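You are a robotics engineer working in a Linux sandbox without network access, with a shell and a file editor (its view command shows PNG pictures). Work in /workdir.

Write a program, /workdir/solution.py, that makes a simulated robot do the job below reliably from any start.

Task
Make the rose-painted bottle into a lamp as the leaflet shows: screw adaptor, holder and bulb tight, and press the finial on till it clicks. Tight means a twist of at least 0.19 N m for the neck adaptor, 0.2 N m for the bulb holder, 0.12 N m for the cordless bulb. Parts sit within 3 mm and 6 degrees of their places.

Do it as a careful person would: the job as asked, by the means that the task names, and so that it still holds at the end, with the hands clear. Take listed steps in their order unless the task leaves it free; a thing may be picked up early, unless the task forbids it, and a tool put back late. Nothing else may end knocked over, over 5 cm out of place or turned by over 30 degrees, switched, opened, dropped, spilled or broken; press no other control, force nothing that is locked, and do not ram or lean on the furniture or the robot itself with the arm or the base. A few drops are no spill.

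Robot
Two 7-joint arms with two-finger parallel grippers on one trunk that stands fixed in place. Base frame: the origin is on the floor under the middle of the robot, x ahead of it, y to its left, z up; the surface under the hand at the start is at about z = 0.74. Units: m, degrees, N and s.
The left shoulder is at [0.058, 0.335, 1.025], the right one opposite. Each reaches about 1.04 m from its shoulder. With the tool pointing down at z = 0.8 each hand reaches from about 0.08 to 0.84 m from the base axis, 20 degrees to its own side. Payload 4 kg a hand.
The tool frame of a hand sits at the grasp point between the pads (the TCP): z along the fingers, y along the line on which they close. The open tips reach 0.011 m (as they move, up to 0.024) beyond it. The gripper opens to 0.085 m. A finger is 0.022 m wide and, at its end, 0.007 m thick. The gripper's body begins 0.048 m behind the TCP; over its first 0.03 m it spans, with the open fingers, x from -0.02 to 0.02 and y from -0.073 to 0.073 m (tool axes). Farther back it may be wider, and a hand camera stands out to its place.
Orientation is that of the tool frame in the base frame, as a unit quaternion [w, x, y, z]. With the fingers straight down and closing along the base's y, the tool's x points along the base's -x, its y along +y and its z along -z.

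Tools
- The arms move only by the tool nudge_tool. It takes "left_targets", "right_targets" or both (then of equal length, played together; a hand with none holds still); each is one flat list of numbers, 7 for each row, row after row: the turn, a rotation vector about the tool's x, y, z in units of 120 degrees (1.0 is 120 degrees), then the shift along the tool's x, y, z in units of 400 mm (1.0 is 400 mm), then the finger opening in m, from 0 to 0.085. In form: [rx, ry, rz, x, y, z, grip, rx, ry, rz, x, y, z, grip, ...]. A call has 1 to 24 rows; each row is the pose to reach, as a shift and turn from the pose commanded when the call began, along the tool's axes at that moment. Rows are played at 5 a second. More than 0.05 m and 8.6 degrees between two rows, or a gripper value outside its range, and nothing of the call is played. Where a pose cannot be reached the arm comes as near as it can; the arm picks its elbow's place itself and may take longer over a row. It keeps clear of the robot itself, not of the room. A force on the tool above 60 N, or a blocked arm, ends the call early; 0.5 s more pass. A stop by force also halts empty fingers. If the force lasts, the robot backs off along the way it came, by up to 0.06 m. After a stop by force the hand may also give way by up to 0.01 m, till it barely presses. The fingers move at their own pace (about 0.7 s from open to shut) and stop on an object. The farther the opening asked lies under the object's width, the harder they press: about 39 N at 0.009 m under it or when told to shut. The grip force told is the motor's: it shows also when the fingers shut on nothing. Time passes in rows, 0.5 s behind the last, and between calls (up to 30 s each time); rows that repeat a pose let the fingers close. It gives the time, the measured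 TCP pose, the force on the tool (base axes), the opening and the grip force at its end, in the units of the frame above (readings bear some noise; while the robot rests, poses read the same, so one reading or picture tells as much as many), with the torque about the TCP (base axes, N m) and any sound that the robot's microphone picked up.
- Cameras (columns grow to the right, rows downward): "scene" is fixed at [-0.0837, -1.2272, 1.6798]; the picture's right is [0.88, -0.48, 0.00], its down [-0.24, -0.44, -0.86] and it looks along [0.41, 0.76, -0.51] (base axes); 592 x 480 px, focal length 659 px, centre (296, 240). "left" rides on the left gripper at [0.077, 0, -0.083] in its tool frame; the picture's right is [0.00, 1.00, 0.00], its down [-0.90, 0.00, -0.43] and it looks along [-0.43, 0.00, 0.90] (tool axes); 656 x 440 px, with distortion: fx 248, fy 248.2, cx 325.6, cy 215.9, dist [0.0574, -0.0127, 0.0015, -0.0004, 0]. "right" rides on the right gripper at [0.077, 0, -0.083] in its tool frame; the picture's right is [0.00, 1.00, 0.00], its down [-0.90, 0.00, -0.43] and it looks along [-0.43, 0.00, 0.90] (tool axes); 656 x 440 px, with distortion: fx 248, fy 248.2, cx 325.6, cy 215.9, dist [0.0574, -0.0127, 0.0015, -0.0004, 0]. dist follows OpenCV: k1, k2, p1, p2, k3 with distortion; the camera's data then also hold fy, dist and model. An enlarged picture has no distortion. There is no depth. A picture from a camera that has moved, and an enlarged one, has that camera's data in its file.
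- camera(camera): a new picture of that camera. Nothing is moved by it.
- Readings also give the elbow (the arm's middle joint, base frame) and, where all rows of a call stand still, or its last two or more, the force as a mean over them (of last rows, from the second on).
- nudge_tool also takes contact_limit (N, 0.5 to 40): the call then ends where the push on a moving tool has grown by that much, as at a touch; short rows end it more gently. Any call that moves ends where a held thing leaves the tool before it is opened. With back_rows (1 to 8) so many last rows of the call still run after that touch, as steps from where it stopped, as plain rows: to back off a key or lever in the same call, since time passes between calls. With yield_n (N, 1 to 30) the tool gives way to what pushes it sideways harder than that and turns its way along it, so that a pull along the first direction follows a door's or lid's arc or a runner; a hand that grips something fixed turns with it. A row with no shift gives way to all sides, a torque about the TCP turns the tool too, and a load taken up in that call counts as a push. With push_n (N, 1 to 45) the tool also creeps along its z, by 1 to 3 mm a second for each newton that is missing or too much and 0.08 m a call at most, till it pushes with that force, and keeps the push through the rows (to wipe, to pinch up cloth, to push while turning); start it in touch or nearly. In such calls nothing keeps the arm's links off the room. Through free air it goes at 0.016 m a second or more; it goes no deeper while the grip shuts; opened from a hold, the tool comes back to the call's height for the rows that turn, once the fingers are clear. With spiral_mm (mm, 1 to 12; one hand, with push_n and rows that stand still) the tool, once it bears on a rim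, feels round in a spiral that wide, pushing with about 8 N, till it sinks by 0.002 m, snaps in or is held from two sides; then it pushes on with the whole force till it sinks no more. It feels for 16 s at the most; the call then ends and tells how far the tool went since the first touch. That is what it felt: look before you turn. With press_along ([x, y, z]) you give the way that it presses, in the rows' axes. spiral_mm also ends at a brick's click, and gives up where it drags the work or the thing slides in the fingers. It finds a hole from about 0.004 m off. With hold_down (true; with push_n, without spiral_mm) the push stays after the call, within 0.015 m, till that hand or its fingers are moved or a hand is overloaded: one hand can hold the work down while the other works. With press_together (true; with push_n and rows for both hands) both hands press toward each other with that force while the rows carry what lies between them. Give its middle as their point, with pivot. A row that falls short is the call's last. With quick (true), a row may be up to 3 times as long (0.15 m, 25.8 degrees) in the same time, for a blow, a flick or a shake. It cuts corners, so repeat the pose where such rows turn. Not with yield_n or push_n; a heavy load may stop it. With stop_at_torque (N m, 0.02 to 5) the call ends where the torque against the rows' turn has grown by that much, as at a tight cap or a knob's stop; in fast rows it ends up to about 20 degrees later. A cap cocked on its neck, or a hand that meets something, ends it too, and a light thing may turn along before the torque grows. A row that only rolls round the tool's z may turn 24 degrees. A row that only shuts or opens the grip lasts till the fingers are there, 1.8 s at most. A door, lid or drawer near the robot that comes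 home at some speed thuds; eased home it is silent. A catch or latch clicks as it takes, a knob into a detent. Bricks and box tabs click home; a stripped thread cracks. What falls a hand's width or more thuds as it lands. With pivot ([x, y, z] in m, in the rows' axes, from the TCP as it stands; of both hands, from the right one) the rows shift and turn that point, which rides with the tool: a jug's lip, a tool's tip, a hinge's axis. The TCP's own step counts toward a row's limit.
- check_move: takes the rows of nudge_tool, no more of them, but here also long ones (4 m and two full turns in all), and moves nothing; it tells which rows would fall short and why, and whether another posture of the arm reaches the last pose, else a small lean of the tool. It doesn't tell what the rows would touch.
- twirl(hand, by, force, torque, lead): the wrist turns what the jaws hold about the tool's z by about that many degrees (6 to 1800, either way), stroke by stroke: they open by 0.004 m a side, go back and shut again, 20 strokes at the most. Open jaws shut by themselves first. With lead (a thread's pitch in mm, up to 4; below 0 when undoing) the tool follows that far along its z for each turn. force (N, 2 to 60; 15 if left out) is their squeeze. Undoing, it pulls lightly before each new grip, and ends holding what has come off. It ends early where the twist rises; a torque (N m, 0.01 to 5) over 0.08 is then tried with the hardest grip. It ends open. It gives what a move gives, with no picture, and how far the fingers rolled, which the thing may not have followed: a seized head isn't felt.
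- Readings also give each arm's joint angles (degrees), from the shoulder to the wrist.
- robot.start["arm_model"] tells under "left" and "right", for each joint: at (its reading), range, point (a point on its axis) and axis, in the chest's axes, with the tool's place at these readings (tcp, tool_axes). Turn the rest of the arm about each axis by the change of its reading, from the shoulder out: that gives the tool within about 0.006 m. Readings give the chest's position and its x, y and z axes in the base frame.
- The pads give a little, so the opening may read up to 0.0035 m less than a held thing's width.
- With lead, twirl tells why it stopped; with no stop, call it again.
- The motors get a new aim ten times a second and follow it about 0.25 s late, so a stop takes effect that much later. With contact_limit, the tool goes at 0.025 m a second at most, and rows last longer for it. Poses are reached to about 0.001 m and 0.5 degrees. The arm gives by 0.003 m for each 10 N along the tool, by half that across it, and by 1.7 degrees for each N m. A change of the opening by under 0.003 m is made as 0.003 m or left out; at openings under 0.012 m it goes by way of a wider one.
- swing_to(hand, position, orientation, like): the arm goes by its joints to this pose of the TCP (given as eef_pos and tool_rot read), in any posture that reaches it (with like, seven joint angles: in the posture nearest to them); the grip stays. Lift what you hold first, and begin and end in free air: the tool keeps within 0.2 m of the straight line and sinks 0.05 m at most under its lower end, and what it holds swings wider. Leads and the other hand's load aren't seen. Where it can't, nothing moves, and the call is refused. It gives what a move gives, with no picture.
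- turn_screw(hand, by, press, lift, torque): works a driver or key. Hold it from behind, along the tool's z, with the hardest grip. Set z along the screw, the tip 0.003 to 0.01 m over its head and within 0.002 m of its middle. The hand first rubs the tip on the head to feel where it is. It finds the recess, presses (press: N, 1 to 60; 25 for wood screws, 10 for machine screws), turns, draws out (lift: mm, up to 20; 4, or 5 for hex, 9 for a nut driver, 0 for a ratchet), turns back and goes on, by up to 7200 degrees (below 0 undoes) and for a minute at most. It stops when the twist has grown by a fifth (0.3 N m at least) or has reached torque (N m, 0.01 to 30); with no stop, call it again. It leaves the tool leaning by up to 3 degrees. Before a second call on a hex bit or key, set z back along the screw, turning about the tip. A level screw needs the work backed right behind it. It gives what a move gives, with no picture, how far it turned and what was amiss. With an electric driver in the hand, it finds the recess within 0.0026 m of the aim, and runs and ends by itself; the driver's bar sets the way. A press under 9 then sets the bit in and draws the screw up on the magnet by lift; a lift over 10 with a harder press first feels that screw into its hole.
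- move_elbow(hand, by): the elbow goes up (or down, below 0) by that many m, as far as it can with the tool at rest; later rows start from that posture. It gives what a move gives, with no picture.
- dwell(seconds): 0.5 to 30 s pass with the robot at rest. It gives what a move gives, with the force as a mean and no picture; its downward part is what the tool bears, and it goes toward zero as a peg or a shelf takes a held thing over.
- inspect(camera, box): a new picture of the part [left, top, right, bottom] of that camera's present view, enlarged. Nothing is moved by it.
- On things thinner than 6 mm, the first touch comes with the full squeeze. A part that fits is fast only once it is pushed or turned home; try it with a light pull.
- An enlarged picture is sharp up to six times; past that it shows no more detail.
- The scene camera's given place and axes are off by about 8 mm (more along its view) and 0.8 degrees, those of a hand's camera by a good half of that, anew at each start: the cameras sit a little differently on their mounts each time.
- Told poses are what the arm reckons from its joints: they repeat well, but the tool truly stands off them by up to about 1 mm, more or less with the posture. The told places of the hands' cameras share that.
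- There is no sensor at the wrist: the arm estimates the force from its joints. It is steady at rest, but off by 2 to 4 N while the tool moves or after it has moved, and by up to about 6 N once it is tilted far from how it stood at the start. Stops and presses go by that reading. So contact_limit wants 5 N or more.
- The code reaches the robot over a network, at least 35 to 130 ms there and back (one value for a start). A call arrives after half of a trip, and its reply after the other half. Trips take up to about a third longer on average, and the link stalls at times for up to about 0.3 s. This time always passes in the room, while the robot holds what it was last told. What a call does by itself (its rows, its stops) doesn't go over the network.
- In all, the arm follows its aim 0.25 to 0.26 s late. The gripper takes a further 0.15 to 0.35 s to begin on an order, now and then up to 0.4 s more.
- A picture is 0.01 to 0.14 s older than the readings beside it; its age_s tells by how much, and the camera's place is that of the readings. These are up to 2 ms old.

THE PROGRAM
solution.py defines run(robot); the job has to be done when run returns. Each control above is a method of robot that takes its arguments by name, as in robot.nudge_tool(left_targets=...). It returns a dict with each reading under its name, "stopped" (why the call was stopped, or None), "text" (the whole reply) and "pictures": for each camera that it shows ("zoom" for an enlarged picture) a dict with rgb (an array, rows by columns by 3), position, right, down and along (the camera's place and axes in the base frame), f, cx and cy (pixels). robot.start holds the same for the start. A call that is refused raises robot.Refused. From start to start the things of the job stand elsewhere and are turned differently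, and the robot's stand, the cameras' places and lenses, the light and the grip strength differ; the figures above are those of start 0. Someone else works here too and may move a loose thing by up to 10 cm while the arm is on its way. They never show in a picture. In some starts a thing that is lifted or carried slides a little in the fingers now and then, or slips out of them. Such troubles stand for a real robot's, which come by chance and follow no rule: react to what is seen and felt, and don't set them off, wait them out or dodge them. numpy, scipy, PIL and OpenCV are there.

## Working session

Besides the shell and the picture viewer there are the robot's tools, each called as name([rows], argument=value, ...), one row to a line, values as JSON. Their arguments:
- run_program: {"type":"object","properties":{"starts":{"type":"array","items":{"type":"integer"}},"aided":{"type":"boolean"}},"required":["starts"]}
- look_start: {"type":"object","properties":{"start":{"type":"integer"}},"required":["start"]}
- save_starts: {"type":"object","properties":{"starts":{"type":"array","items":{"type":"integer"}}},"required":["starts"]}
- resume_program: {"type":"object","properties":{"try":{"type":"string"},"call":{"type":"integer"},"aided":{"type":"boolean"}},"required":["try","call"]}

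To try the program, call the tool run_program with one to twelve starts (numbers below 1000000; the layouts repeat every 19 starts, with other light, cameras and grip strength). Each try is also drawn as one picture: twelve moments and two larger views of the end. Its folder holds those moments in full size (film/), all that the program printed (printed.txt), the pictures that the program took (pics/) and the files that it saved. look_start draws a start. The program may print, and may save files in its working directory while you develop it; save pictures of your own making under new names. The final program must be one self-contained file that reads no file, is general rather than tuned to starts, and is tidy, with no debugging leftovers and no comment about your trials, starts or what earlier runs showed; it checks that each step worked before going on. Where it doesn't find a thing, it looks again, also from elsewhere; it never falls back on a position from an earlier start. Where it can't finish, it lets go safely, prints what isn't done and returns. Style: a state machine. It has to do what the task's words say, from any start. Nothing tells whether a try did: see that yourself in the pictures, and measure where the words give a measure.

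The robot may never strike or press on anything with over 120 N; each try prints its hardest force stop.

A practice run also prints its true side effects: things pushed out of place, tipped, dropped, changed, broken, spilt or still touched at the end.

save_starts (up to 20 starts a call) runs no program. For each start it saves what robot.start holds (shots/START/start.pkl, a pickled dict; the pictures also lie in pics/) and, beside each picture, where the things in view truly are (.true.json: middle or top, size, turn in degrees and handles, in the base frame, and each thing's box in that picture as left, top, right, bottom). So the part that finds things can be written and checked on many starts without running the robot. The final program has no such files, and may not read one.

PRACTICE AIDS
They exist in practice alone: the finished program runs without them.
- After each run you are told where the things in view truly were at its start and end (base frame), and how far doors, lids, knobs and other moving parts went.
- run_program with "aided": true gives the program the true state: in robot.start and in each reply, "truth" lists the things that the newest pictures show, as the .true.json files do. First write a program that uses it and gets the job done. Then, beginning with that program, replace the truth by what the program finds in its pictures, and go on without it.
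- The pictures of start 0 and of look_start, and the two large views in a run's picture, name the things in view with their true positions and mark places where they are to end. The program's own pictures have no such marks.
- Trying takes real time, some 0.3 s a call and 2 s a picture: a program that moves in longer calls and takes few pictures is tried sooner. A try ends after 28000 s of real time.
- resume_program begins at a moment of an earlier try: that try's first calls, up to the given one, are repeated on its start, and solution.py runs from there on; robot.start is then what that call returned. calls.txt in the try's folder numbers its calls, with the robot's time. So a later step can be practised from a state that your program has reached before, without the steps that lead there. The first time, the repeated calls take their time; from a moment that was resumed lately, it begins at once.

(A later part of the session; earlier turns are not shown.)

```bash
cd /workdir; cat src/a_math.py src/b_solids.py src/c_parts.py
```

```text
"""Builds the bottle lamp of the leaflet with two arms.

A state machine runs the leaflet's steps in order. Every part is found by fitting its model to the
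edges in pictures from the hand cameras; every step is checked, and done again where it failed.
Poses are 4 x 4 matrices in the base frame; lengths are in metres, outlines of parts in millimetres.
"""
import collections
import contextlib
import functools
import itertools

import cv2
import numpy as np
from scipy import ndimage
from scipy.sparse.csgraph import dijkstra
from scipy.spatial.distance import cdist
from scipy.spatial.transform import Rotation

MM = 0.001
X, Y, UP = np.eye(3)
DOWN = np.diag([-1.0, 1.0, -1.0])


# ---------------------------------------------------------------- geometry

def norm(v):
    return np.linalg.norm(v, axis=-1)


def unit(v):
    v = np.asarray(v, float)
    return v / np.maximum(norm(v), 1e-12)[..., None]


def rot(axis, degrees):
    return Rotation.from_rotvec(np.radians(degrees) * unit(axis)).as_matrix()


def rotvec(R):
    return Rotation.from_matrix(R).as_rotvec(degrees=True)


def turns(k, a):
    """Rotations about coordinate axis k by the angles a (radians, any shape)."""
    i, j = (k + 1) % 3, (k + 2) % 3
    R = np.zeros(np.shape(a) + (3, 3))
    R[..., k, k] = 1
    R[..., i, i] = R[..., j, j] = np.cos(a)
    R[..., j, i] = np.sin(a)
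    R[..., i, j] = -np.sin(a)
    return R


def angle(a, b):
    return np.degrees(np.arccos(np.clip((unit(a) * unit(b)).sum(-1), -1, 1)))


def align(a, b):
    """The shortest rotation that takes direction a to direction b."""
    axis = np.cross(a, b)
    return rot(axis if norm(axis) > 1e-9 else np.cross(a, [0.6, 0.8, 0.01]), angle(a, b))


def heading(degrees):
    return np.array([np.cos(np.radians(degrees)), np.sin(np.radians(degrees)), 0.0])


def bearing(v):
    return np.degrees(np.arctan2(v[1], v[0]))


def flat(v):
    return np.asarray(v) * [1.0, 1.0, 0.0]


def pose(p=(0, 0, 0), R=np.eye(3)):
    T = np.eye(4)
    T[:3, :3], T[:3, 3] = R, p
    return T


def inv(T):
    return pose(-T[:3, :3].T @ T[:3, 3], T[:3, :3].T)


def apply(T, points):
    """Points moved by a pose, or by each pose of a stack."""
    origin = T[:3, 3] if T.ndim == 2 else T[..., None, :3, 3]
    return np.asarray(points) @ np.swapaxes(T[..., :3, :3], -1, -2) + origin


def shifted(T, by):
    """Poses after a shift in the base frame; stacks of either broadcast."""
    T = T + np.zeros(np.shape(by)[:-1] + (1, 1))
    T[..., :3, 3] += by
    return T


def turned(T, R, about):
    """Pose T after the rotation R about a point."""
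    return pose(about + R @ (T[:3, 3] - about), R @ T[:3, :3])


def along(z):
    return pose((0, 0, z))


def levelled(T):
    """Pose T, spun about its own z till its y is level."""
    y = np.cross(UP, T[:3, 2])
    return T if norm(y) < 0.02 else pose(T[:3, 3], np.c_[np.cross(unit(y), T[:3, 2]), unit(y), T[:3, 2]])


def between(A, B, share):
    w = rotvec(A[:3, :3].T @ B[:3, :3])
    return pose(A[:3, 3] + share * (B[:3, 3] - A[:3, 3]), A[:3, :3] @ rot(w, share * norm(w)))


def ramp(value, low, high):
    return np.clip((value - low) / (high - low), 0, 1)


def grid(reach, step):
    """Shifts (n, 3) within the reach along each axis, a step apart."""
    axes = [np.arange(-np.floor(r / s), np.floor(r / s) + 1) * s for r, s in zip(np.broadcast_to(reach, 3), np.broadcast_to(step, 3))]
    return np.stack(np.meshgrid(*axes), -1).reshape(-1, 3)


def apart(A, B):
    """Distance (m) and angle (degrees) between two poses."""
    return norm(A[:3, 3] - B[:3, 3]), norm(rotvec(A[:3, :3].T @ B[:3, :3]))


# ---------------------------------------------------------------- solids

class Box:
    """A box between two corners (mm)."""

    def __init__(self, low, high):
        self.low, self.high = np.minimum(low, high) * MM, np.maximum(low, high) * MM

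    def distance(self, points):
        d = np.maximum(self.low - points, points - self.high)
        return norm(np.maximum(d, 0)) + np.minimum(d.max(-1), 0)

    def skin(self):
        """Points on the surface."""
        return np.array(list(itertools.product(*(np.linspace(a, b, 2 + int((b - a) / 0.016)) for a, b in zip(self.low, self.high)))))

    def crossing(self, points, eye, inset):
        """From where to where, as shares of the way to the eye, each sight line runs through the bounds."""
        step = eye - points
        step = np.where(np.abs(step) < 1e-9, 1e-9, step)
        a, b = (self.low + inset - points) / step, (self.high - inset - points) / step
        return np.maximum(np.minimum(a, b).max(-1), 0), np.minimum(np.maximum(a, b).min(-1), 1)

    def hides(self, points, eye):
        first, last = self.crossing(points, eye, 0.1 * MM)
        return last > first

    def edges(self, eye):
        """The edges seen from the eye: both ends, the outward direction, and whether they bound the outline."""
        ends, found = (self.low, self.high), []
        for k, si, sj in itertools.product(range(3), (0, 1), (0, 1)):
            i, j = (k + 1) % 3, (k + 2) % 3
            a, out = self.low.copy(), np.zeros(3)
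            a[i], a[j], out[i], out[j] = ends[si][i], ends[sj][j], 2 * si - 1, 2 * sj - 1
            b = a.copy()
            b[k] = self.high[k]
            front = out * (eye - a) > 0
            if front.any():
                found.append((a, b, out, front.sum() == 1))
        return [np.array(column) for column in zip(*found)]


class Lathe(Box):
    """A round (or with four sides, square) solid about z, from a closed outline of radius and height (mm)
    that runs outward at the bottom and inward at the top."""
    CELL, PAD = 0.25, 8.0

    def __init__(self, outline, sides=40):
        outline = np.array(outline, float)
        self.square = sides == 4
        reach, bottom, top = outline[:, 0].max(), outline[:, 1].min(), outline[:, 1].max()
        super().__init__((-reach, -reach, bottom), (reach, reach, top))
        self.floor = bottom - self.PAD
        cells = (outline - (0, self.floor)) / self.CELL
        cells[outline[:, 0] == 0, 0] = -4
        inside = np.zeros((int((top - self.floor + self.PAD) / self.CELL), int((reach + self.PAD) / self.CELL)), np.uint8)
        cv2.fillPoly(inside, [np.round(cells * 16).astype(np.int32)], 1, shift=4)
        outer, inner = (cv2.distanceTransform(m, cv2.DIST_L2, 5) for m in (1 - inside, inside))
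        self.field = (outer - np.maximum(inner - 1, 0)) * self.CELL * MM

        step = unit(np.roll(outline, -1, 0) - outline)
        a = (np.arange(sides) + 0.5) * 2 * np.pi / sides
        r = outline[:, :1] * MM * (np.sqrt(2) if self.square else 1.0)
        self.corners = np.stack(np.broadcast_arrays(r * np.cos(a), r * np.sin(a), outline[:, 1:] * MM), -1)
        a = a + np.pi / sides
        self.normals = np.stack(np.broadcast_arrays(step[:, 1:] * np.cos(a), step[:, 1:] * np.sin(a), -step[:, :1]), -1)
        self.sharp = (angle(step, np.roll(step, 1, 0)) > 48)[:, None], (step[:, 1:] != 0) & self.square
        self.real = (outline[:, :1] > 0), (outline[:, :1] + np.roll(outline[:, :1], -1, 0) > 0)

    def distance(self, points):
        r = np.abs(points[..., :2]).max(-1) if self.square else np.hypot(points[..., 0], points[..., 1])
        u, v = r / MM / self.CELL, (points[..., 2] / MM - self.floor) / self.CELL
        i, j = np.clip(v, 0, self.field.shape[0] - 1), np.minimum(u, self.field.shape[1] - 1)
        near = self.field[(i + 0.5).astype(int), (j + 0.5).astype(int)]
        beyond = np.hypot(v - i, u - j) * self.CELL * MM
        return np.where(beyond > 0, np.maximum(near + 0.7 * beyond, super().distance(points)), near)

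    def skin(self):
        rings = self.corners[:, ::self.corners.shape[1] // (4 if self.square else 10)]
        if self.square:
            rings = np.concatenate([rings + share * (np.roll(rings, 1, 1) - rings) for share in (0, 0.25, 0.5, 0.75)], 1)
        steps = [np.linspace(a, b, 1 + int(norm(b - a).max() / 0.012), endpoint=False) for a, b in zip(rings, np.roll(rings, -1, 0))]
        return np.unique(np.concatenate(steps).reshape(-1, 3).round(5), axis=0)

    def hides(self, points, eye):
        first, last = self.crossing(points, eye, 0.0)
        hidden = last > first
        share = first[hidden, None] + (last - first)[hidden, None] * np.linspace(0.02, 1, 32) ** 1.5
        start = points[hidden, None]
        hidden[hidden] = self.distance(start + share[..., None] * (eye - start)).min(-1, initial=1) < -0.3 * MM
        return hidden

    def edges(self, eye):
        front = ((eye - self.corners) * self.normals).sum(-1) > 0
        found = []
        for axis, sharp in enumerate(self.sharp):
            other = np.roll(front, 1, axis)
            keep = ((front != other) | (sharp & front)) & self.real[axis]
            found.append((self.corners[keep], np.roll(self.corners, -1, 1 - axis)[keep],
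                          (self.normals + np.roll(self.normals, 1, axis))[keep], (front != other)[keep]))
        return [np.concatenate(column) for column in zip(*found)]


class Balls:
    """A solid made of balls (x, y, z, radius), for clearance only."""

    def __init__(self, balls):
        self.centres, self.radii = balls[:, :3], balls[:, 3]
        self.low, self.high = (self.centres - self.radii[:, None]).min(0), (self.centres + self.radii[:, None]).max(0)

    def distance(self, points):
        return (cdist(points, self.centres) - self.radii).min(-1)


class Wire:
    """Straight edges (pairs of ends, mm) that are always in view and hide nothing."""

    def __init__(self, segments):
        self.ends = np.array(segments, float) * MM
        self.low, self.high = np.ones(3), -np.ones(3)

    def hides(self, points, eye):
        return np.zeros(len(points), bool)

    def edges(self, eye):
        a, b = self.ends[:, 0], self.ends[:, 1]
        return a, b, np.cross(b - a, eye - a), np.ones(len(a), bool)


def placed(solids, T):
    """A list of solids as (solid, pose) pairs."""
    return [(s, T) for s in solids]


def moved(body, T):
    return [(s, T @ S) for s, S in body]


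def hidden(body, points, eye):
    """Which points the (solid, pose) pairs hide from the eye."""
    out = np.zeros(len(points), bool)
    for solid, T in body:
        back = inv(T)
        out |= solid.hides(apply(back, points), apply(back, eye))
    return out


def clearance(body, points, far=0.1):
    """Distance of points (..., 3) from the nearest of the (solid, pose) pairs, or far if that is less."""
    shape, points = points.shape[:-1], points.reshape(-1, 3)
    out, low, high = np.full(len(points), far), points.min(0, initial=9), points.max(0, initial=-9)
    for solid, T in body:
        middle = apply(T, (solid.low + solid.high) / 2)
        if norm(middle - middle.clip(low, high)) < norm(solid.high - solid.low) / 2 + far:
            local = apply(inv(T), points)
            near = ((local > solid.low - far) & (local < solid.high + far)).all(-1)
            if near.any():
                out[near] = np.minimum(out[near], solid.distance(local[near]))
    return out.reshape(shape)
# ---------------------------------------------------------------- the kit and the hand

def circle(radius, z):
    points = [radius * heading(a) + z * UP for a in range(0, 361, 15)]
    return Wire(list(zip(points, points[1:])))


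class Kind:
    """A kind of part: its solids (z is up in the lamp, 0 its underside), colour and symmetry."""

    def __init__(self, name, colour, solids, sides=0):
        self.name, self.colour, self.sides = name, colour, sides
        self.body = placed(solids, np.eye(4))
        self.solids = [s for s in solids if isinstance(s, Box)]
        self.height = max(s.high[2] for s in self.solids)
        self.radius = max(s.high[1] for s in self.solids)
        self.middle = UP * self.height / 2
        self.skin = np.concatenate([s.skin for s in self.solids])

    def at(self, T):
        return moved(self.body, T)

    def balls(self, T):
        """Small balls (x, y, z, radius) over the surface of the part at a pose."""
        points = self.skin[np.unique((self.skin / 0.014).round(), axis=0, return_index=True)[1]]
        return np.c_[apply(T, points), np.full(len(points), 4.5 * MM)]


BEAD = [(5.5, 0), (8.5, 0), (12.3, 1.5), (14.25, 4), (14.5, 6.5), (14.25, 9), (12.3, 11.5), (8.5, 13), (5.5, 13)]
FOOT = Kind('foot', 'stone', [Lathe([(0, 0), (55, 0), (55, 24), (51, 28), (31.7, 28), (29.7, 26), (29.7, 12), (0, 12)], 64)])
BOTTLE = Kind('bottle', 'pink', [Lathe([
    (0, 0), (26.5, 0), (29, 2.7), (29, 84), (27.7, 92), (23.9, 100), (19.2, 108), (15.4, 116), (13, 124), (13.2, 143),
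    (13.7, 145), (13.7, 149), (12.7, 150), (10.4, 150), (10.4, 6), (0, 6)])])
ADAPTOR = Kind('neck adaptor', 'brass', [Lathe([
    (0, 14), (14.2, 14), (14.2, 0.7), (14.9, 0), (17.5, 0), (17.5, 16.3), (16.6, 17.2), (4.9, 17.2), (4.9, 78.2), (4, 80), (0, 80)])])
DISH = Kind('dish', 'brass', [Lathe([(5.5, 0), (9, 0), (21, 1.5), (21, 8.5), (5.5, 8.5)])])
BLACK_BEAD = Kind('black bead', 'black', [Lathe(BEAD)])
WHITE_BEAD = Kind('white bead', 'white', [Lathe(BEAD)])
BASE = Kind('shade base', 'black', [circle(5.55, 3.6), Lathe([
    (0, 0), (41, 0), (41, 17.6), (38, 17.6), (38, 3.5), (34.35, 3.5), (34.35, 16.4), (31.5, 16.4), (31.5, 3.5), (0, 3.5)], 4)], 4)
HOLDER = Kind('bulb holder', 'white', [Lathe([(0, 10), (5.2, 10), (5.2, 0), (15, 0), (15, 34), (7.5, 34), (7.5, 22), (0, 22)])])
BULB = Kind('bulb', 'white', [Lathe([
    (0, 0), (4, 0), (6.6, 2.5), (6.6, 15), (8.3, 15), (10.4, 20.5), (15.6, 28), (17.5, 35.3), (15.7, 42.5), (10.3, 48.6), (0, 50)])])
PANEL = Kind('panel', 'pink', [Box((-1.5, -32, 0), (1.5, 32, 88))], 2)
ROOF = Kind('roof', 'black', [Lathe([(0, 0), (29, 0), (33.5, 7), (44, 7), (44, 10), (12, 19.2), (0, 19.2)], 4),
                              Lathe([(0, 19), (11, 19), (11, 33), (2.9, 33), (2.9, 40.2), (2.1, 41), (0, 41)])], 4)
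FINIAL = Kind('finial', 'brass', [Lathe([
    (0, 8), (3, 8), (3, 0), (7.9, 0), (7.9, 9), (9.8, 13.2), (10, 18), (7, 23), (2.5, 24.9), (0, 25.2)])])

TABLE, BOARD_TOP = 0.740, 0.749
# The board, seen from its middle with x away from the robot: plate, panel rack, bulb stand and peg.
BOARD = [Box((-150, -357, -9), (150, 357, 0)), Box((-70, -352, 0), (70, -268, 29)),
         Box((-15, -225, 0), (15, -195, 18)), Box((-97, -208, 0), (-87, -198, 9))]
RACK = [pose((x * MM, -0.310, 0.003)) for x in (-54, -18, 18, 54)]

MOUNT = pose((0.0768, 0, -0.0824), Rotation.from_matrix([[0, -0.903, -0.4296], [1, 0, 0], [0, -0.4296, 0.903]]).as_matrix())
WIDE = 0.085


def tip(opening):
    """How far the fingertips reach beyond the TCP."""
    return np.sqrt(0.0575 ** 2 - (0.037 - (WIDE - opening) / 2) ** 2) - 0.033


def hand_edges(opening):
    """The edges of pads and palm that the hand's own camera sees."""
    t, h, found = tip(opening) / MM, opening / 2 / MM, []
    for side in (1, -1):
        found.append(np.array([
            [(-11, h, t - 35), (-11, h, t - 7)], [(-5, h, t), (5, h, t)], [(-10, h, t - 37.2), (9, h, t - 37.2)],
            [(10.9, h + 1.4, t - 35), (10.9, h + 1.4, t - 6)], [(10.9, h + 6.5, t - 35), (10.9, h + 6.5, t - 6)],
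            [(11, h + 2, t - 37.5), (11, h + 6, t - 37.5)], [(10.3, h + 1.5, t - 2.6), (10.3, h + 6, t - 2.6)],
            [(10, 8.9, -48.4), (10, 14.3, -48.4)], [(10, 2, -50), (10, 6.9, -48.65)], [(10, 15.35, -49), (10, 15.35, -52.4)],
        ]) * (1, side, 1))
    return placed([Wire(np.concatenate(found))], np.eye(4))


def hand_solids(opening):
    """Boxes that cover the hand as its own camera sees it."""
    t, h = tip(opening) / MM, opening / 2 / MM
    fingers = [Box((-11.6, side * (h - 0.5), t - 40), (11.6, side * (h + 14.5), t + 0.6)) for side in (1, -1)]
    knuckles = [Box((-21, side * (0.72 * h + 2), -75), (21, side * 80, t - 37)) for side in (1, -1)]
    return placed(fingers + knuckles + [Box((-21, -80, -75), (21, 80, -48))], np.eye(4))


def hand_balls(opening):
    """Balls (x, y, z, radius) that fill hand and wrist; the first PAD_BALLS are the pads."""
    t, h, balls = tip(opening) / MM, opening / 2 / MM, []
    balls += [(x, side * (h + 3.5), t - z, 3.5) for side in (1, -1) for x in (-7.5, 0, 7.5) for z in (3.5, 11, 21, 32)]
    balls += [(x, side * (h + y), t - 0.5, 0.5) for side in (1, -1) for x in (-10.5, 10.5) for y in (0.5, 6.5)]
    for side in (1, -1):
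        balls += [(x, side * (h + 9), t - z, 5) for x in (-3.5, 3.5) for z in (11, 21, 31)]
        balls += [(x, side * (h + 9), t - 46, 10) for x in (-11, 11)] + [(0, side * (h + 21), t - 51, 14)]
        balls += [(x, side * (h / 2 + 12), t / 2 - 64, 13) for x in (-9, 9)]
        balls += [(0, side * (h / 2 + 38), -58, 15), (0, side * 55, -78, 18), (0, side * 8, -58, 9.6), (0, side * 22, -92, 30)]
        balls += [(52, side * 24, -155, 28)]
    balls += [(0, 0, -100, 40), (83, 0, -97, 23), (58, 0, -115, 20), (-42, 0, -92, 20), (-42, 0, -115, 20)]
    balls += [(0, 0, -z, 52) for z in (150, 195, 240, 280)]
    return np.array(balls) * MM


PAD_BALLS = 32
```

```bash
cd /workdir; cat src/d_vision.py src/e_find.py
```

```text
# ---------------------------------------------------------------- pictures and model fits

NEAR_PLAY, FAR_PLAY = 0.15 * MM, 0.7 * MM


class View:
    """One picture without distortion, with the camera's pose, the solids that block its sight,
    and the hue that wood has in this camera."""

    def __init__(self, picture, camera, own=(), wood=(0, 0)):
        self.rgb = np.asarray(picture['rgb'])
        self.f, self.centre = picture['f'], np.array([picture['cx'], picture['cy']]) - 0.5
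        self.size = np.array(self.rgb.shape[1::-1])
        self.camera, self.own, self.wood = camera, list(own), wood
        smooth = cv2.GaussianBlur(self.rgb.astype(np.float32), (0, 0), 0.8)
        level = smooth.mean(-1) + 30
        self.features = np.dstack([0.6 * np.log(level), (smooth[..., 0] - smooth[..., 1]) / level,
                                   (smooth[..., 1] - smooth[..., 2]) / level])
        self.slopes = {}

    def hues(self):
        """Per pixel, the logarithms of red over green, of blue over green and of green."""
        red, green, blue = np.moveaxis(np.log(cv2.GaussianBlur(self.rgb.astype(np.float32), (0, 0), 1.0) + 4), -1, 0)
        return np.dstack([red - green, blue - green, green])

    def tones(self):
        """For each colour of the kit, and for the bare table, how well each pixel matches (0 to 1)."""
        u, v, level = np.moveaxis(self.hues - np.float32([*self.wood, 0]), -1, 0)
        wood = np.hypot(u, v) < 0.07
        light = level - (np.median(level[wood]) if wood.mean() > 0.05 else np.log(115))
        green = ramp(-u, 0.36, 0.5)
        pale, rosy = ramp(0.81 * v - 0.59 * u, 0.09, 0.2) * (1 - green), 0.81 * u + 0.59 * v
        grey, yellow = pale * ramp(-rosy, -0.11, -0.05), ramp(-v, 0.1, 0.28)
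        tones = dict(stone=grey, black=grey * ramp(-light, -0.25, -0.02), white=grey * ramp(light, -0.3, 0.05),
                     pink=np.maximum(pale * ramp(rosy, 0.03, 0.09), 0.3 * grey), table=(1 - pale) * (1 - yellow),
                     brass=np.maximum(yellow, 0.6 * ramp(level, np.log(215), np.log(245))))
        return {name: tone.astype(np.float32) for name, tone in tones.items()}

    def open(self):
        """1 where the camera's sight is not blocked by the hand."""
        return 1 - self.cover([apply(T, solid.skin) for solid, T in self.own])

    def cover(self, clouds):
        """1 where the convex hull of one of the point clouds lies in the picture."""
        mask = np.zeros(self.rgb.shape[:2], np.float32)
        for points in clouds:
            points = points[apply(inv(self.camera), points)[:, 2] > 0.012]
            if len(points) > 2:
                cv2.fillConvexPoly(mask, cv2.convexHull(self.project(points).clip(-9000, 9000).astype(np.int32)), 1)
        return mask

    def sees(self, points):
        """Pixels of the points, and 1 for those in the picture and clear of the hand."""
        pixels = self.project(points)
        return pixels, self.within(pixels) * sample(self.open, pixels)

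    def project(self, points):
        local = apply(inv(self.camera), points)
        return self.centre + self.f * local[..., :2] / np.maximum(local[..., 2:], 1e-3)

    def ray(self, pixels):
        pixels = np.asarray(pixels, float)
        return unit(np.concatenate([(pixels - self.centre) / self.f, np.ones_like(pixels[..., :1])], -1) @ self.camera[:3, :3].T)

    def at_height(self, pixels, z):
        ray, eye = self.ray(pixels), self.camera[:3, 3]
        return eye + ray * (z - eye[2]) / np.minimum(ray[..., 2:], -1e-3)

    def within(self, pixels, border=3):
        return ((pixels > border) & (pixels < self.size - 1 - border)).all(-1)


def sample(image, pixels):
    pixels = np.asarray(pixels, np.float32)
    count = pixels.size // 2
    rows = np.resize(pixels, (count // 256 + 1, 256, 2))
    found = cv2.remap(image, rows, None, cv2.INTER_LINEAR, borderMode=cv2.BORDER_REPLICATE)
    return found.reshape((-1,) + image.shape[2:])[:count].reshape(pixels.shape[:-1] + image.shape[2:])


def contour(body, view, others, count):
    """Points along the visible edges of a body, their outward normals in the picture, and which bound the outline."""
    eye, parts = view.camera[:3, 3], []
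    for solid, T in body:
        a, b, out, rim = solid.edges(apply(inv(T), eye))
        parts.append((apply(T, a), apply(T, b), out @ T[:3, :3].T, rim))
    a, b, out, rim = (np.concatenate(column) for column in zip(*parts))
    span = view.project(b) - view.project(a)
    length = norm(span) * (view.within(view.project(a), -200) | view.within(view.project(b), -200))
    ends = np.cumsum(length)
    for tried in (count, 3 * count):
        stations = np.arange(0.5, min(tried, ends[-1] / 2)) * max(ends[-1] / tried, 2)
        k = np.minimum(np.searchsorted(ends, stations), len(ends) - 1)
        points = b[k] + (a - b)[k] * ((ends[k] - stations) / np.maximum(length[k], 1e-9))[:, None]
        pixels = view.project(points)
        keep = view.within(pixels)
        keep[keep] = ~hidden(body + view.own + list(others), points[keep], eye)
        if keep.sum() > count / 3:
            break
    normals = unit(span[k][:, ::-1] * (1, -1))
    normals *= np.copysign(1, ((view.project(points + 1e-4 * out[k]) - pixels) * normals).sum(-1))[:, None]
    return points[keep], normals[keep], rim[k][keep]


def find_edges(view, pixels, normals, reach, tone=None):
    """For each point the offset (pixels) along its normal to the likeliest edge, and that edge's strength (0 to 1).
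    With a tone map, an edge counts more where the part's own colour ends at it."""
    step = np.maximum(reach / 5, 0.7)[:, None]
    offsets = np.arange(-13, 14) * step
    side = (normals[:, ::-1] * (1, -1))[:, None, None] * np.array([-1.5, 0, 1.5])[:, None]
    spots = (pixels[:, None] + offsets[..., None] * normals[:, None])[:, :, None] + side
    line = sample(view.features, spots).mean(2)
    slope = norm(line[:, 2:] - line[:, :-2]) / np.minimum(2 * step, 3)
    left, middle, right = slope[:, :-2], slope[:, 1:-1], slope[:, 2:]
    strength = middle ** 2 / (middle ** 2 + 0.022 ** 2) * ((middle >= left) & (middle >= right))
    liking = strength * (1 + 0.15 * np.log(middle / 0.022 + 1))
    if tone is not None:
        own = sample(tone[0], spots[:, :, 1])
        liking = liking * np.where(tone[1][:, None], 0.3 + np.clip(own[:, :-4] - own[:, 4:], -0.2, 0.7), 1)
    offsets = offsets[:, 2:-2] + step * np.clip(0.5 * (left - right) / np.minimum(left + right - 2 * middle, -1e-9), -1, 1)
    best = (liking * np.exp(-0.5 * (offsets / reach[:, None]) ** 2)).argmax(1)
    rows = np.arange(len(best))
    return offsets[rows, best], strength[rows, best]


def edge_support(view, pixels, normals, blur):
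    """How strongly the picture has an edge across each normal near each pixel (0 to 1), to within blur pixels."""
    level = max(0, int(np.log2(max(blur, 1))))
    if level not in view.slopes:
        small = cv2.resize(view.features, None, fx=0.5 ** level, fy=0.5 ** level, interpolation=cv2.INTER_AREA)
        gx, gy = (cv2.Sobel(small, cv2.CV_32F, *d) / 8 for d in ((1, 0), (0, 1)))
        tensor = np.dstack([(gx * gx).sum(-1), (gx * gy).sum(-1), (gy * gy).sum(-1)])
        view.slopes[level] = tensor / (tensor[..., :1] + tensor[..., 2:] + 0.03 ** 2)
    xx, xy, yy = np.moveaxis(sample(view.slopes[level], (pixels + 0.5) * 0.5 ** level - 0.5), -1, 0)
    u, v = normals[..., 0], normals[..., 1]
    return np.maximum((xx - yy) * (u * u - v * v) + 4 * xy * u * v, 0) * view.within(pixels)


def scan(body, start, view, shifts, blur, others=(), count=70):
    """The support of a body's edges in a view for each shift of its pose; blur is the shifts' spacing (m)."""
    points, normals, _ = contour(moved(body, start), view, others, count)
    if len(points) < 8:
        return np.zeros(len(shifts))
    scale = view.f / apply(inv(view.camera), points)[:, 2].mean()
    return edge_support(view, view.project(points + shifts[:, None]), normals, blur * scale).mean(-1)


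class Fit:
    """A fitted pose, the share of the expected outline that was found on edges, and the spread (m) left in the position."""

    def __init__(self, T, score=0.0, points=0, spread=1.0):
        self.pose, self.score, self.points, self.spread = T, score, points, spread


def fit(body, start, views, slack, tilt, reach=3 * MM, others=(), colour=None, about=(0, 0, 0), count=200, passes=7):
    """Fits the pose of a body to the edges in the views. The pose may leave the start by about slack (m, along
    the base axes) and tilt (degrees, about them); reach is how far off the edges may be at first.
    Among several views each camera may be off by a little, more so if they were taken in unlike postures."""
    T, n = start, len(views)
    alike = max(apart(views[0].camera, view.camera)[1] for view in views) < 20
    play = np.full(3 * n, 1e-6 if n == 1 else NEAR_PLAY if alike else FAR_PLAY)
    prior = np.diag(1 / np.concatenate([np.broadcast_to(slack, 3), np.radians(np.broadcast_to(tilt, 3)), play]) ** 2)
    offsets = np.zeros((n, 3))
    for turn in range(passes):
        centre, rows = apply(T, about), []
        for k, view in enumerate(views):
            points, normals, rim = contour(moved(body, shifted(T, offsets[k])), view, others, count)
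            if len(points) < 6:
                continue
            local = apply(inv(view.camera), points)
            scale = view.f / local[:, 2]
            fine = np.maximum(1.2, 0.25 * MM * scale)
            width = fine * np.maximum(reach * scale / fine, 1) ** max(1 - turn / (passes - 2), 0)
            gap, strength = find_edges(view, view.project(points), normals, width, colour and (view.tones[colour], rim))
            lever = np.c_[normals, -(normals * local[:, :2]).sum(1) / local[:, 2]] @ view.camera[:3, :3].T * scale[:, None]
            rows.append(np.c_[lever, np.cross(points - centre, lever), np.kron(np.eye(n)[k], lever),
                              gap, strength * np.where(rim, 1, 0.6), width, fine, rim])
        if not rows:
            return Fit(T)
        rows = np.concatenate(rows)
        J, (gap, strength, width, fine, rim) = rows[:, :-5], rows[:, -5:].T
        drift = np.r_[centre - apply(start, about), np.radians(rotvec(T[:3, :3] @ start[:3, :3].T)), offsets.ravel()]
        step = np.zeros(len(prior))
        for narrow in (1.0, 0.6, 0.4):
            weight = strength / (1 + ((gap - J @ step) / (narrow * width)) ** 2) ** 2 / (2 * width * fine)
            H = J.T @ (J * weight[:, None]) + prior
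            step = np.linalg.solve(H, J.T @ (weight * gap) - prior @ drift)
        T = shifted(turned(T, rot(step[3:6], np.degrees(norm(step[3:6]))), centre), step[:3])
        offsets = offsets + step[6:].reshape(n, 3)
    score = (rim * strength * np.exp(-0.5 * ((gap - J @ step) / fine) ** 2)).sum() / max(rim.sum(), 1)
    return Fit(T, float(score), int(rim.sum()), float(np.sqrt(np.linalg.eigvalsh(np.linalg.inv(H)[:3, :3]).max())))


# ---------------------------------------------------------------- finding things

def calibrate(picture, opening):
    """From a picture of the open fingers: the camera's true pose in the tool frame, the hue of grey, and the fit's score."""
    view, edges = View(picture, MOUNT), hand_edges(opening)
    shifts = grid((0.016, 0.016, 0.021), (0.001, 0.001, 0.003)) @ MOUNT[:3, :3].T
    start = pose(shifts[scan(edges, np.eye(4), view, shifts, MM).argmax()])
    found = fit(edges, start, [view], 0.02, 1.0, reach=MM, count=400, passes=10)
    faces = grid((0.007, 0, 0.012), 0.002) + (0, 0, tip(opening) - 0.018)
    faces = np.concatenate([faces + side * opening / 2 * Y for side in (1, -1)])
    grey = np.median(sample(view.hues, view.project(apply(found.pose, faces))), 0)[:2]
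    return inv(found.pose) @ MOUNT, grey, found.score


def wood_hue(views, grey):
    """The hue of the wooden table and board, which serves as white balance."""
    hues = np.concatenate([view.hues[::4, ::4, :2].reshape(-1, 2) for view in views])
    wood = grey + (0.16, -0.21)
    for reach in (0.2, 0.12, 0.06):
        near = hues[norm(hues - wood) < reach]
        wood = np.median(near, 0) if len(near) > 100 else wood
    return wood


CELL = 2 * MM


def table_map(views, colour, low, high, z, others=()):
    """How well the colour shows at height z in all views, on a grid (x, y) between two corners."""
    points = np.stack(np.meshgrid(np.arange(low[0], high[0], CELL), np.arange(low[1], high[1], CELL), z, indexing='ij'), -1)[:, :, 0]
    total = weight = 0
    for view in views:
        pixels, seen = view.sees(points)
        seen = seen * (1 - sample(view.cover([apply(T, solid.skin) for solid, T in others]), pixels))
        total, weight = total + seen * sample(view.tones[colour], pixels), weight + seen
    return ((total / np.maximum(weight, 0.5)) ** 2).astype(np.float32)


@functools.cache
def footprint(kind, tilt, yaw):
    """A filter that answers with 1 to the shape of a part seen from above, and with 0 to an even colour."""
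    R = rot(UP, yaw) @ rot(Y, tilt)
    reach = norm((kind.skin - kind.middle) @ R.T * (1, 1, 0)).max() + 6 * CELL
    half = int(reach / CELL)
    steps = np.arange(-half, half + 1) * CELL
    points = np.stack(np.meshgrid(steps, steps, np.arange(-7, 8) * min(kind.radius, 0.03) / 7, indexing='ij'), -1)
    inside = (clearance(kind.body, points @ R + kind.middle).min(-1) < MM).astype(np.uint8)
    band = cv2.dilate(inside, np.ones((11, 11), np.uint8)) - cv2.dilate(inside, np.ones((5, 5), np.uint8))
    return (inside / inside.sum() - band / band.sum()).astype(np.float32)


def resting(kind, R, place, ground):
    """The pose of a part turned by R, with its middle over a place and its lowest point on the ground."""
    z = ground - ((kind.skin - kind.middle) @ R.T)[:, 2].min()
    return pose(np.array([place[0], place[1], z]) - R @ kind.middle, R)


def colour_match(kind, T, views, others=()):
    """How far the part's colour, and no bare table, shows within its outline, and less of it outside;
    and how much bare table lies round it."""
    inner, outer, table = [], [], []
    for view in views:
        points, normals, rim = contour(kind.at(T), view, others, 100)
        if len(points) > 5:
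            pixels, scale = view.project(points), view.f / norm(points - view.camera[:3, 3])[:, None]
            step = normals * np.maximum(2.5, 1.3 * MM * scale)
            beside = (pixels + step)[sample(view.cover([apply(T, kind.skin)]), pixels + step) < 0.5]
            outer += list(sample(view.tones[kind.colour], beside))
            table += list(sample(view.tones['table'], beside))
            inner += list((sample(view.tones[kind.colour], pixels - step) - 0.5 * sample(view.tones['table'], pixels - step))[rim])
    return float(np.mean(inner or [0]) - 0.5 * np.mean(outer or [0])), float(np.mean(table or [0]))


def best_views(views, point, count, others=()):
    """The views that show a point largest, with its surroundings clear of the hand and of other things."""
    points, worth = point + grid((0.012, 0.012, 0), 0.012) + 0.004 * UP, []
    for view in views:
        seen = view.sees(points)[1] * ~hidden(others, points, view.camera[:3, 3])
        worth.append(seen.mean() ** 3 * view.f / norm(point - view.camera[:3, 3]))
    return [views[k] for k in np.argsort(worth)[::-1][:count] if worth[k] > 0.2 * max(max(worth), 300)]


def drawn(kind, start, views, shifts, others=()):
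    """The starting pose, after that one of the shifts which puts most of the part's edges on edges in the views."""
    return shifted(start, shifts[sum(scan(kind.body, start, view, shifts, 1.5 * MM, others) for view in views).argmax()])


def match(kind, starts, views, slack, tilt, reach, others=(), keep=2):
    """The best fit of a part from several starting poses; its score includes the match of colour."""
    def attempt(start, **effort):
        found = fit(kind.body, start, views, slack, tilt, colour=kind.colour, others=others, about=kind.middle, **effort)
        found.score *= ramp(colour_match(kind, found.pose, views, others)[0], -0.2, 0.65) * ramp(found.points, 5, 25)
        return found
    if len(starts) > keep:
        rough = sorted((attempt(start, reach=reach, count=70, passes=5) for start in starts), key=lambda f: -f.score)
        starts, reach = [f.pose for f in rough[:keep]], reach / 2
    return max((attempt(start, reach=reach, passes=8) for start in starts), key=lambda f: f.score)


def better(usual, other, margin):
    """The usual fit, unless the other one scores more by a margin."""
    return other if other.score > usual.score + margin else usual


def search(kind, views, world, low, high, tilt, count=8):
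    """The best fit of a part that rests between two corners with about this tilt."""
    spots, known = [], [(solid, T) for solid, T in world.body() if isinstance(solid, Box) and solid is not BOARD[0]]
    bare = cv2.GaussianBlur(table_map(views, 'table', low, high, TABLE + 0.005, known), (0, 0), (kind.radius + 0.01) / CELL)
    z = apply(resting(kind, rot(Y, tilt), low, BOARD_TOP - 0.003), kind.middle)[2]
    shown = table_map(views, kind.colour, low, high, z, known)
    yaws = range(0, 360, 15) if tilt % 180 else range(0, 90, 10) if kind.sides else [0]
    answers = np.array([cv2.filter2D(shown, -1, footprint(kind, tilt, yaw), borderType=cv2.BORDER_CONSTANT) for yaw in yaws])
    for i, j in peaks((answers.max(0) * ramp(bare, -0.1, 0.5)).astype(np.float32), 11, 0.08):
        place = np.array([low[0] + i * CELL, low[1] + j * CELL, z])
        if clearance(known, place[None])[0] > 5 * MM:
            spots.append((place, yaws[answers[:, i, j].argmax()]))
    best = Fit(None)
    for place, yaw in spots[:count]:
        others = world.body(near=place)
        near = best_views(views, place, 3, others)
        if near and best.score < 0.75:
            starts = [resting(kind, R, place, world.ground(place)) for R in leanings(kind, tilt, yaw)]
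            starts = [drawn(kind, start, near, grid((0.014, 0.014, 0), 0.002), others) for start in starts]
            found = match(kind, starts, near, 0.01, 25, 4 * MM, others)
            gap = world.room(apply(found.pose, kind.skin)).min()
            found.score *= ramp(-abs(gap), -0.014, -0.006) * ramp(colour_match(kind, found.pose, near, others)[1], -0.6, 0.5)
            found.score *= clearance(known, apply(found.pose, kind.middle)[None])[0] > 4 * MM
            best = better(best, found, 0)
    return best


def leanings(kind, tilt, yaw):
    """Turns worth trying for a part whose footprint suggests this tilt and yaw."""
    R = rot(UP, yaw) @ rot(Y, tilt)
    if kind.height < 0.015 and tilt % 180 == 0:
        return [R] + [rot(heading(a), 32) @ R for a in range(0, 360, 60)]
    if tilt % 180 == 0 or kind.sides:
        return [rot(UP, a) @ R for a in ((-7, 0, 7) if kind.sides else (0,))]
    turns_round = range(0, 360, 45) if kind.height < 0.03 else (0, 180)
    return [rot(UP, yaw + a) @ rot(Y, tilt + b) for a in turns_round for b in ((-32, 0) if kind.height < 0.03 else (0, 20))]


def peaks(image, spacing, least):
    """Indices of the local maxima of a map, highest first."""
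    found = np.argwhere((image == cv2.dilate(image, np.ones((spacing, spacing), np.uint8))) & (image > least))
    return found[np.argsort(-image[tuple(found.T)])]


def find_board(views, low, high):
    """The board's pose, from the rack with its four panels."""
    body, middle = [(PANEL.solids[0], T) for T in RACK], np.mean([apply(T, PANEL.middle) for T in RACK], 0)
    pink = cv2.GaussianBlur(table_map(views, 'pink', low, high, BOARD_TOP + 0.06), (0, 0), 0.02 / CELL)
    shifts, found = grid((0.06, 0.04, 0), 0.003), []
    for cell in peaks(pink, 21, 0.03)[:8]:
        start = pose((*(np.add(low[:2], cell * CELL) - middle[:2]), BOARD_TOP))
        near = best_views(views, apply(start, middle), 4)
        if near:
            start = shifted(start, shifts[sum(scan(body, start, view, shifts, 3 * MM, count=150) for view in near).argmax()])
            found.append(fit(body, start, near, (0.02, 0.02, 0.002), (0.01, 0.01, 3), 4 * MM, placed(BOARD[1:2], start), 'pink', middle))
    best = max(found, key=lambda f: f.score, default=Fit(pose((0.5, 0, BOARD_TOP))))
    whole = fit(body + placed(BOARD, np.eye(4)), best.pose, views, (3 * MM, 3 * MM, 1e-6), (0.01, 0.01, 1), about=middle)
    return Fit(shifted(whole.pose, (BOARD_TOP - whole.pose[2, 3]) * UP), best.score)
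```

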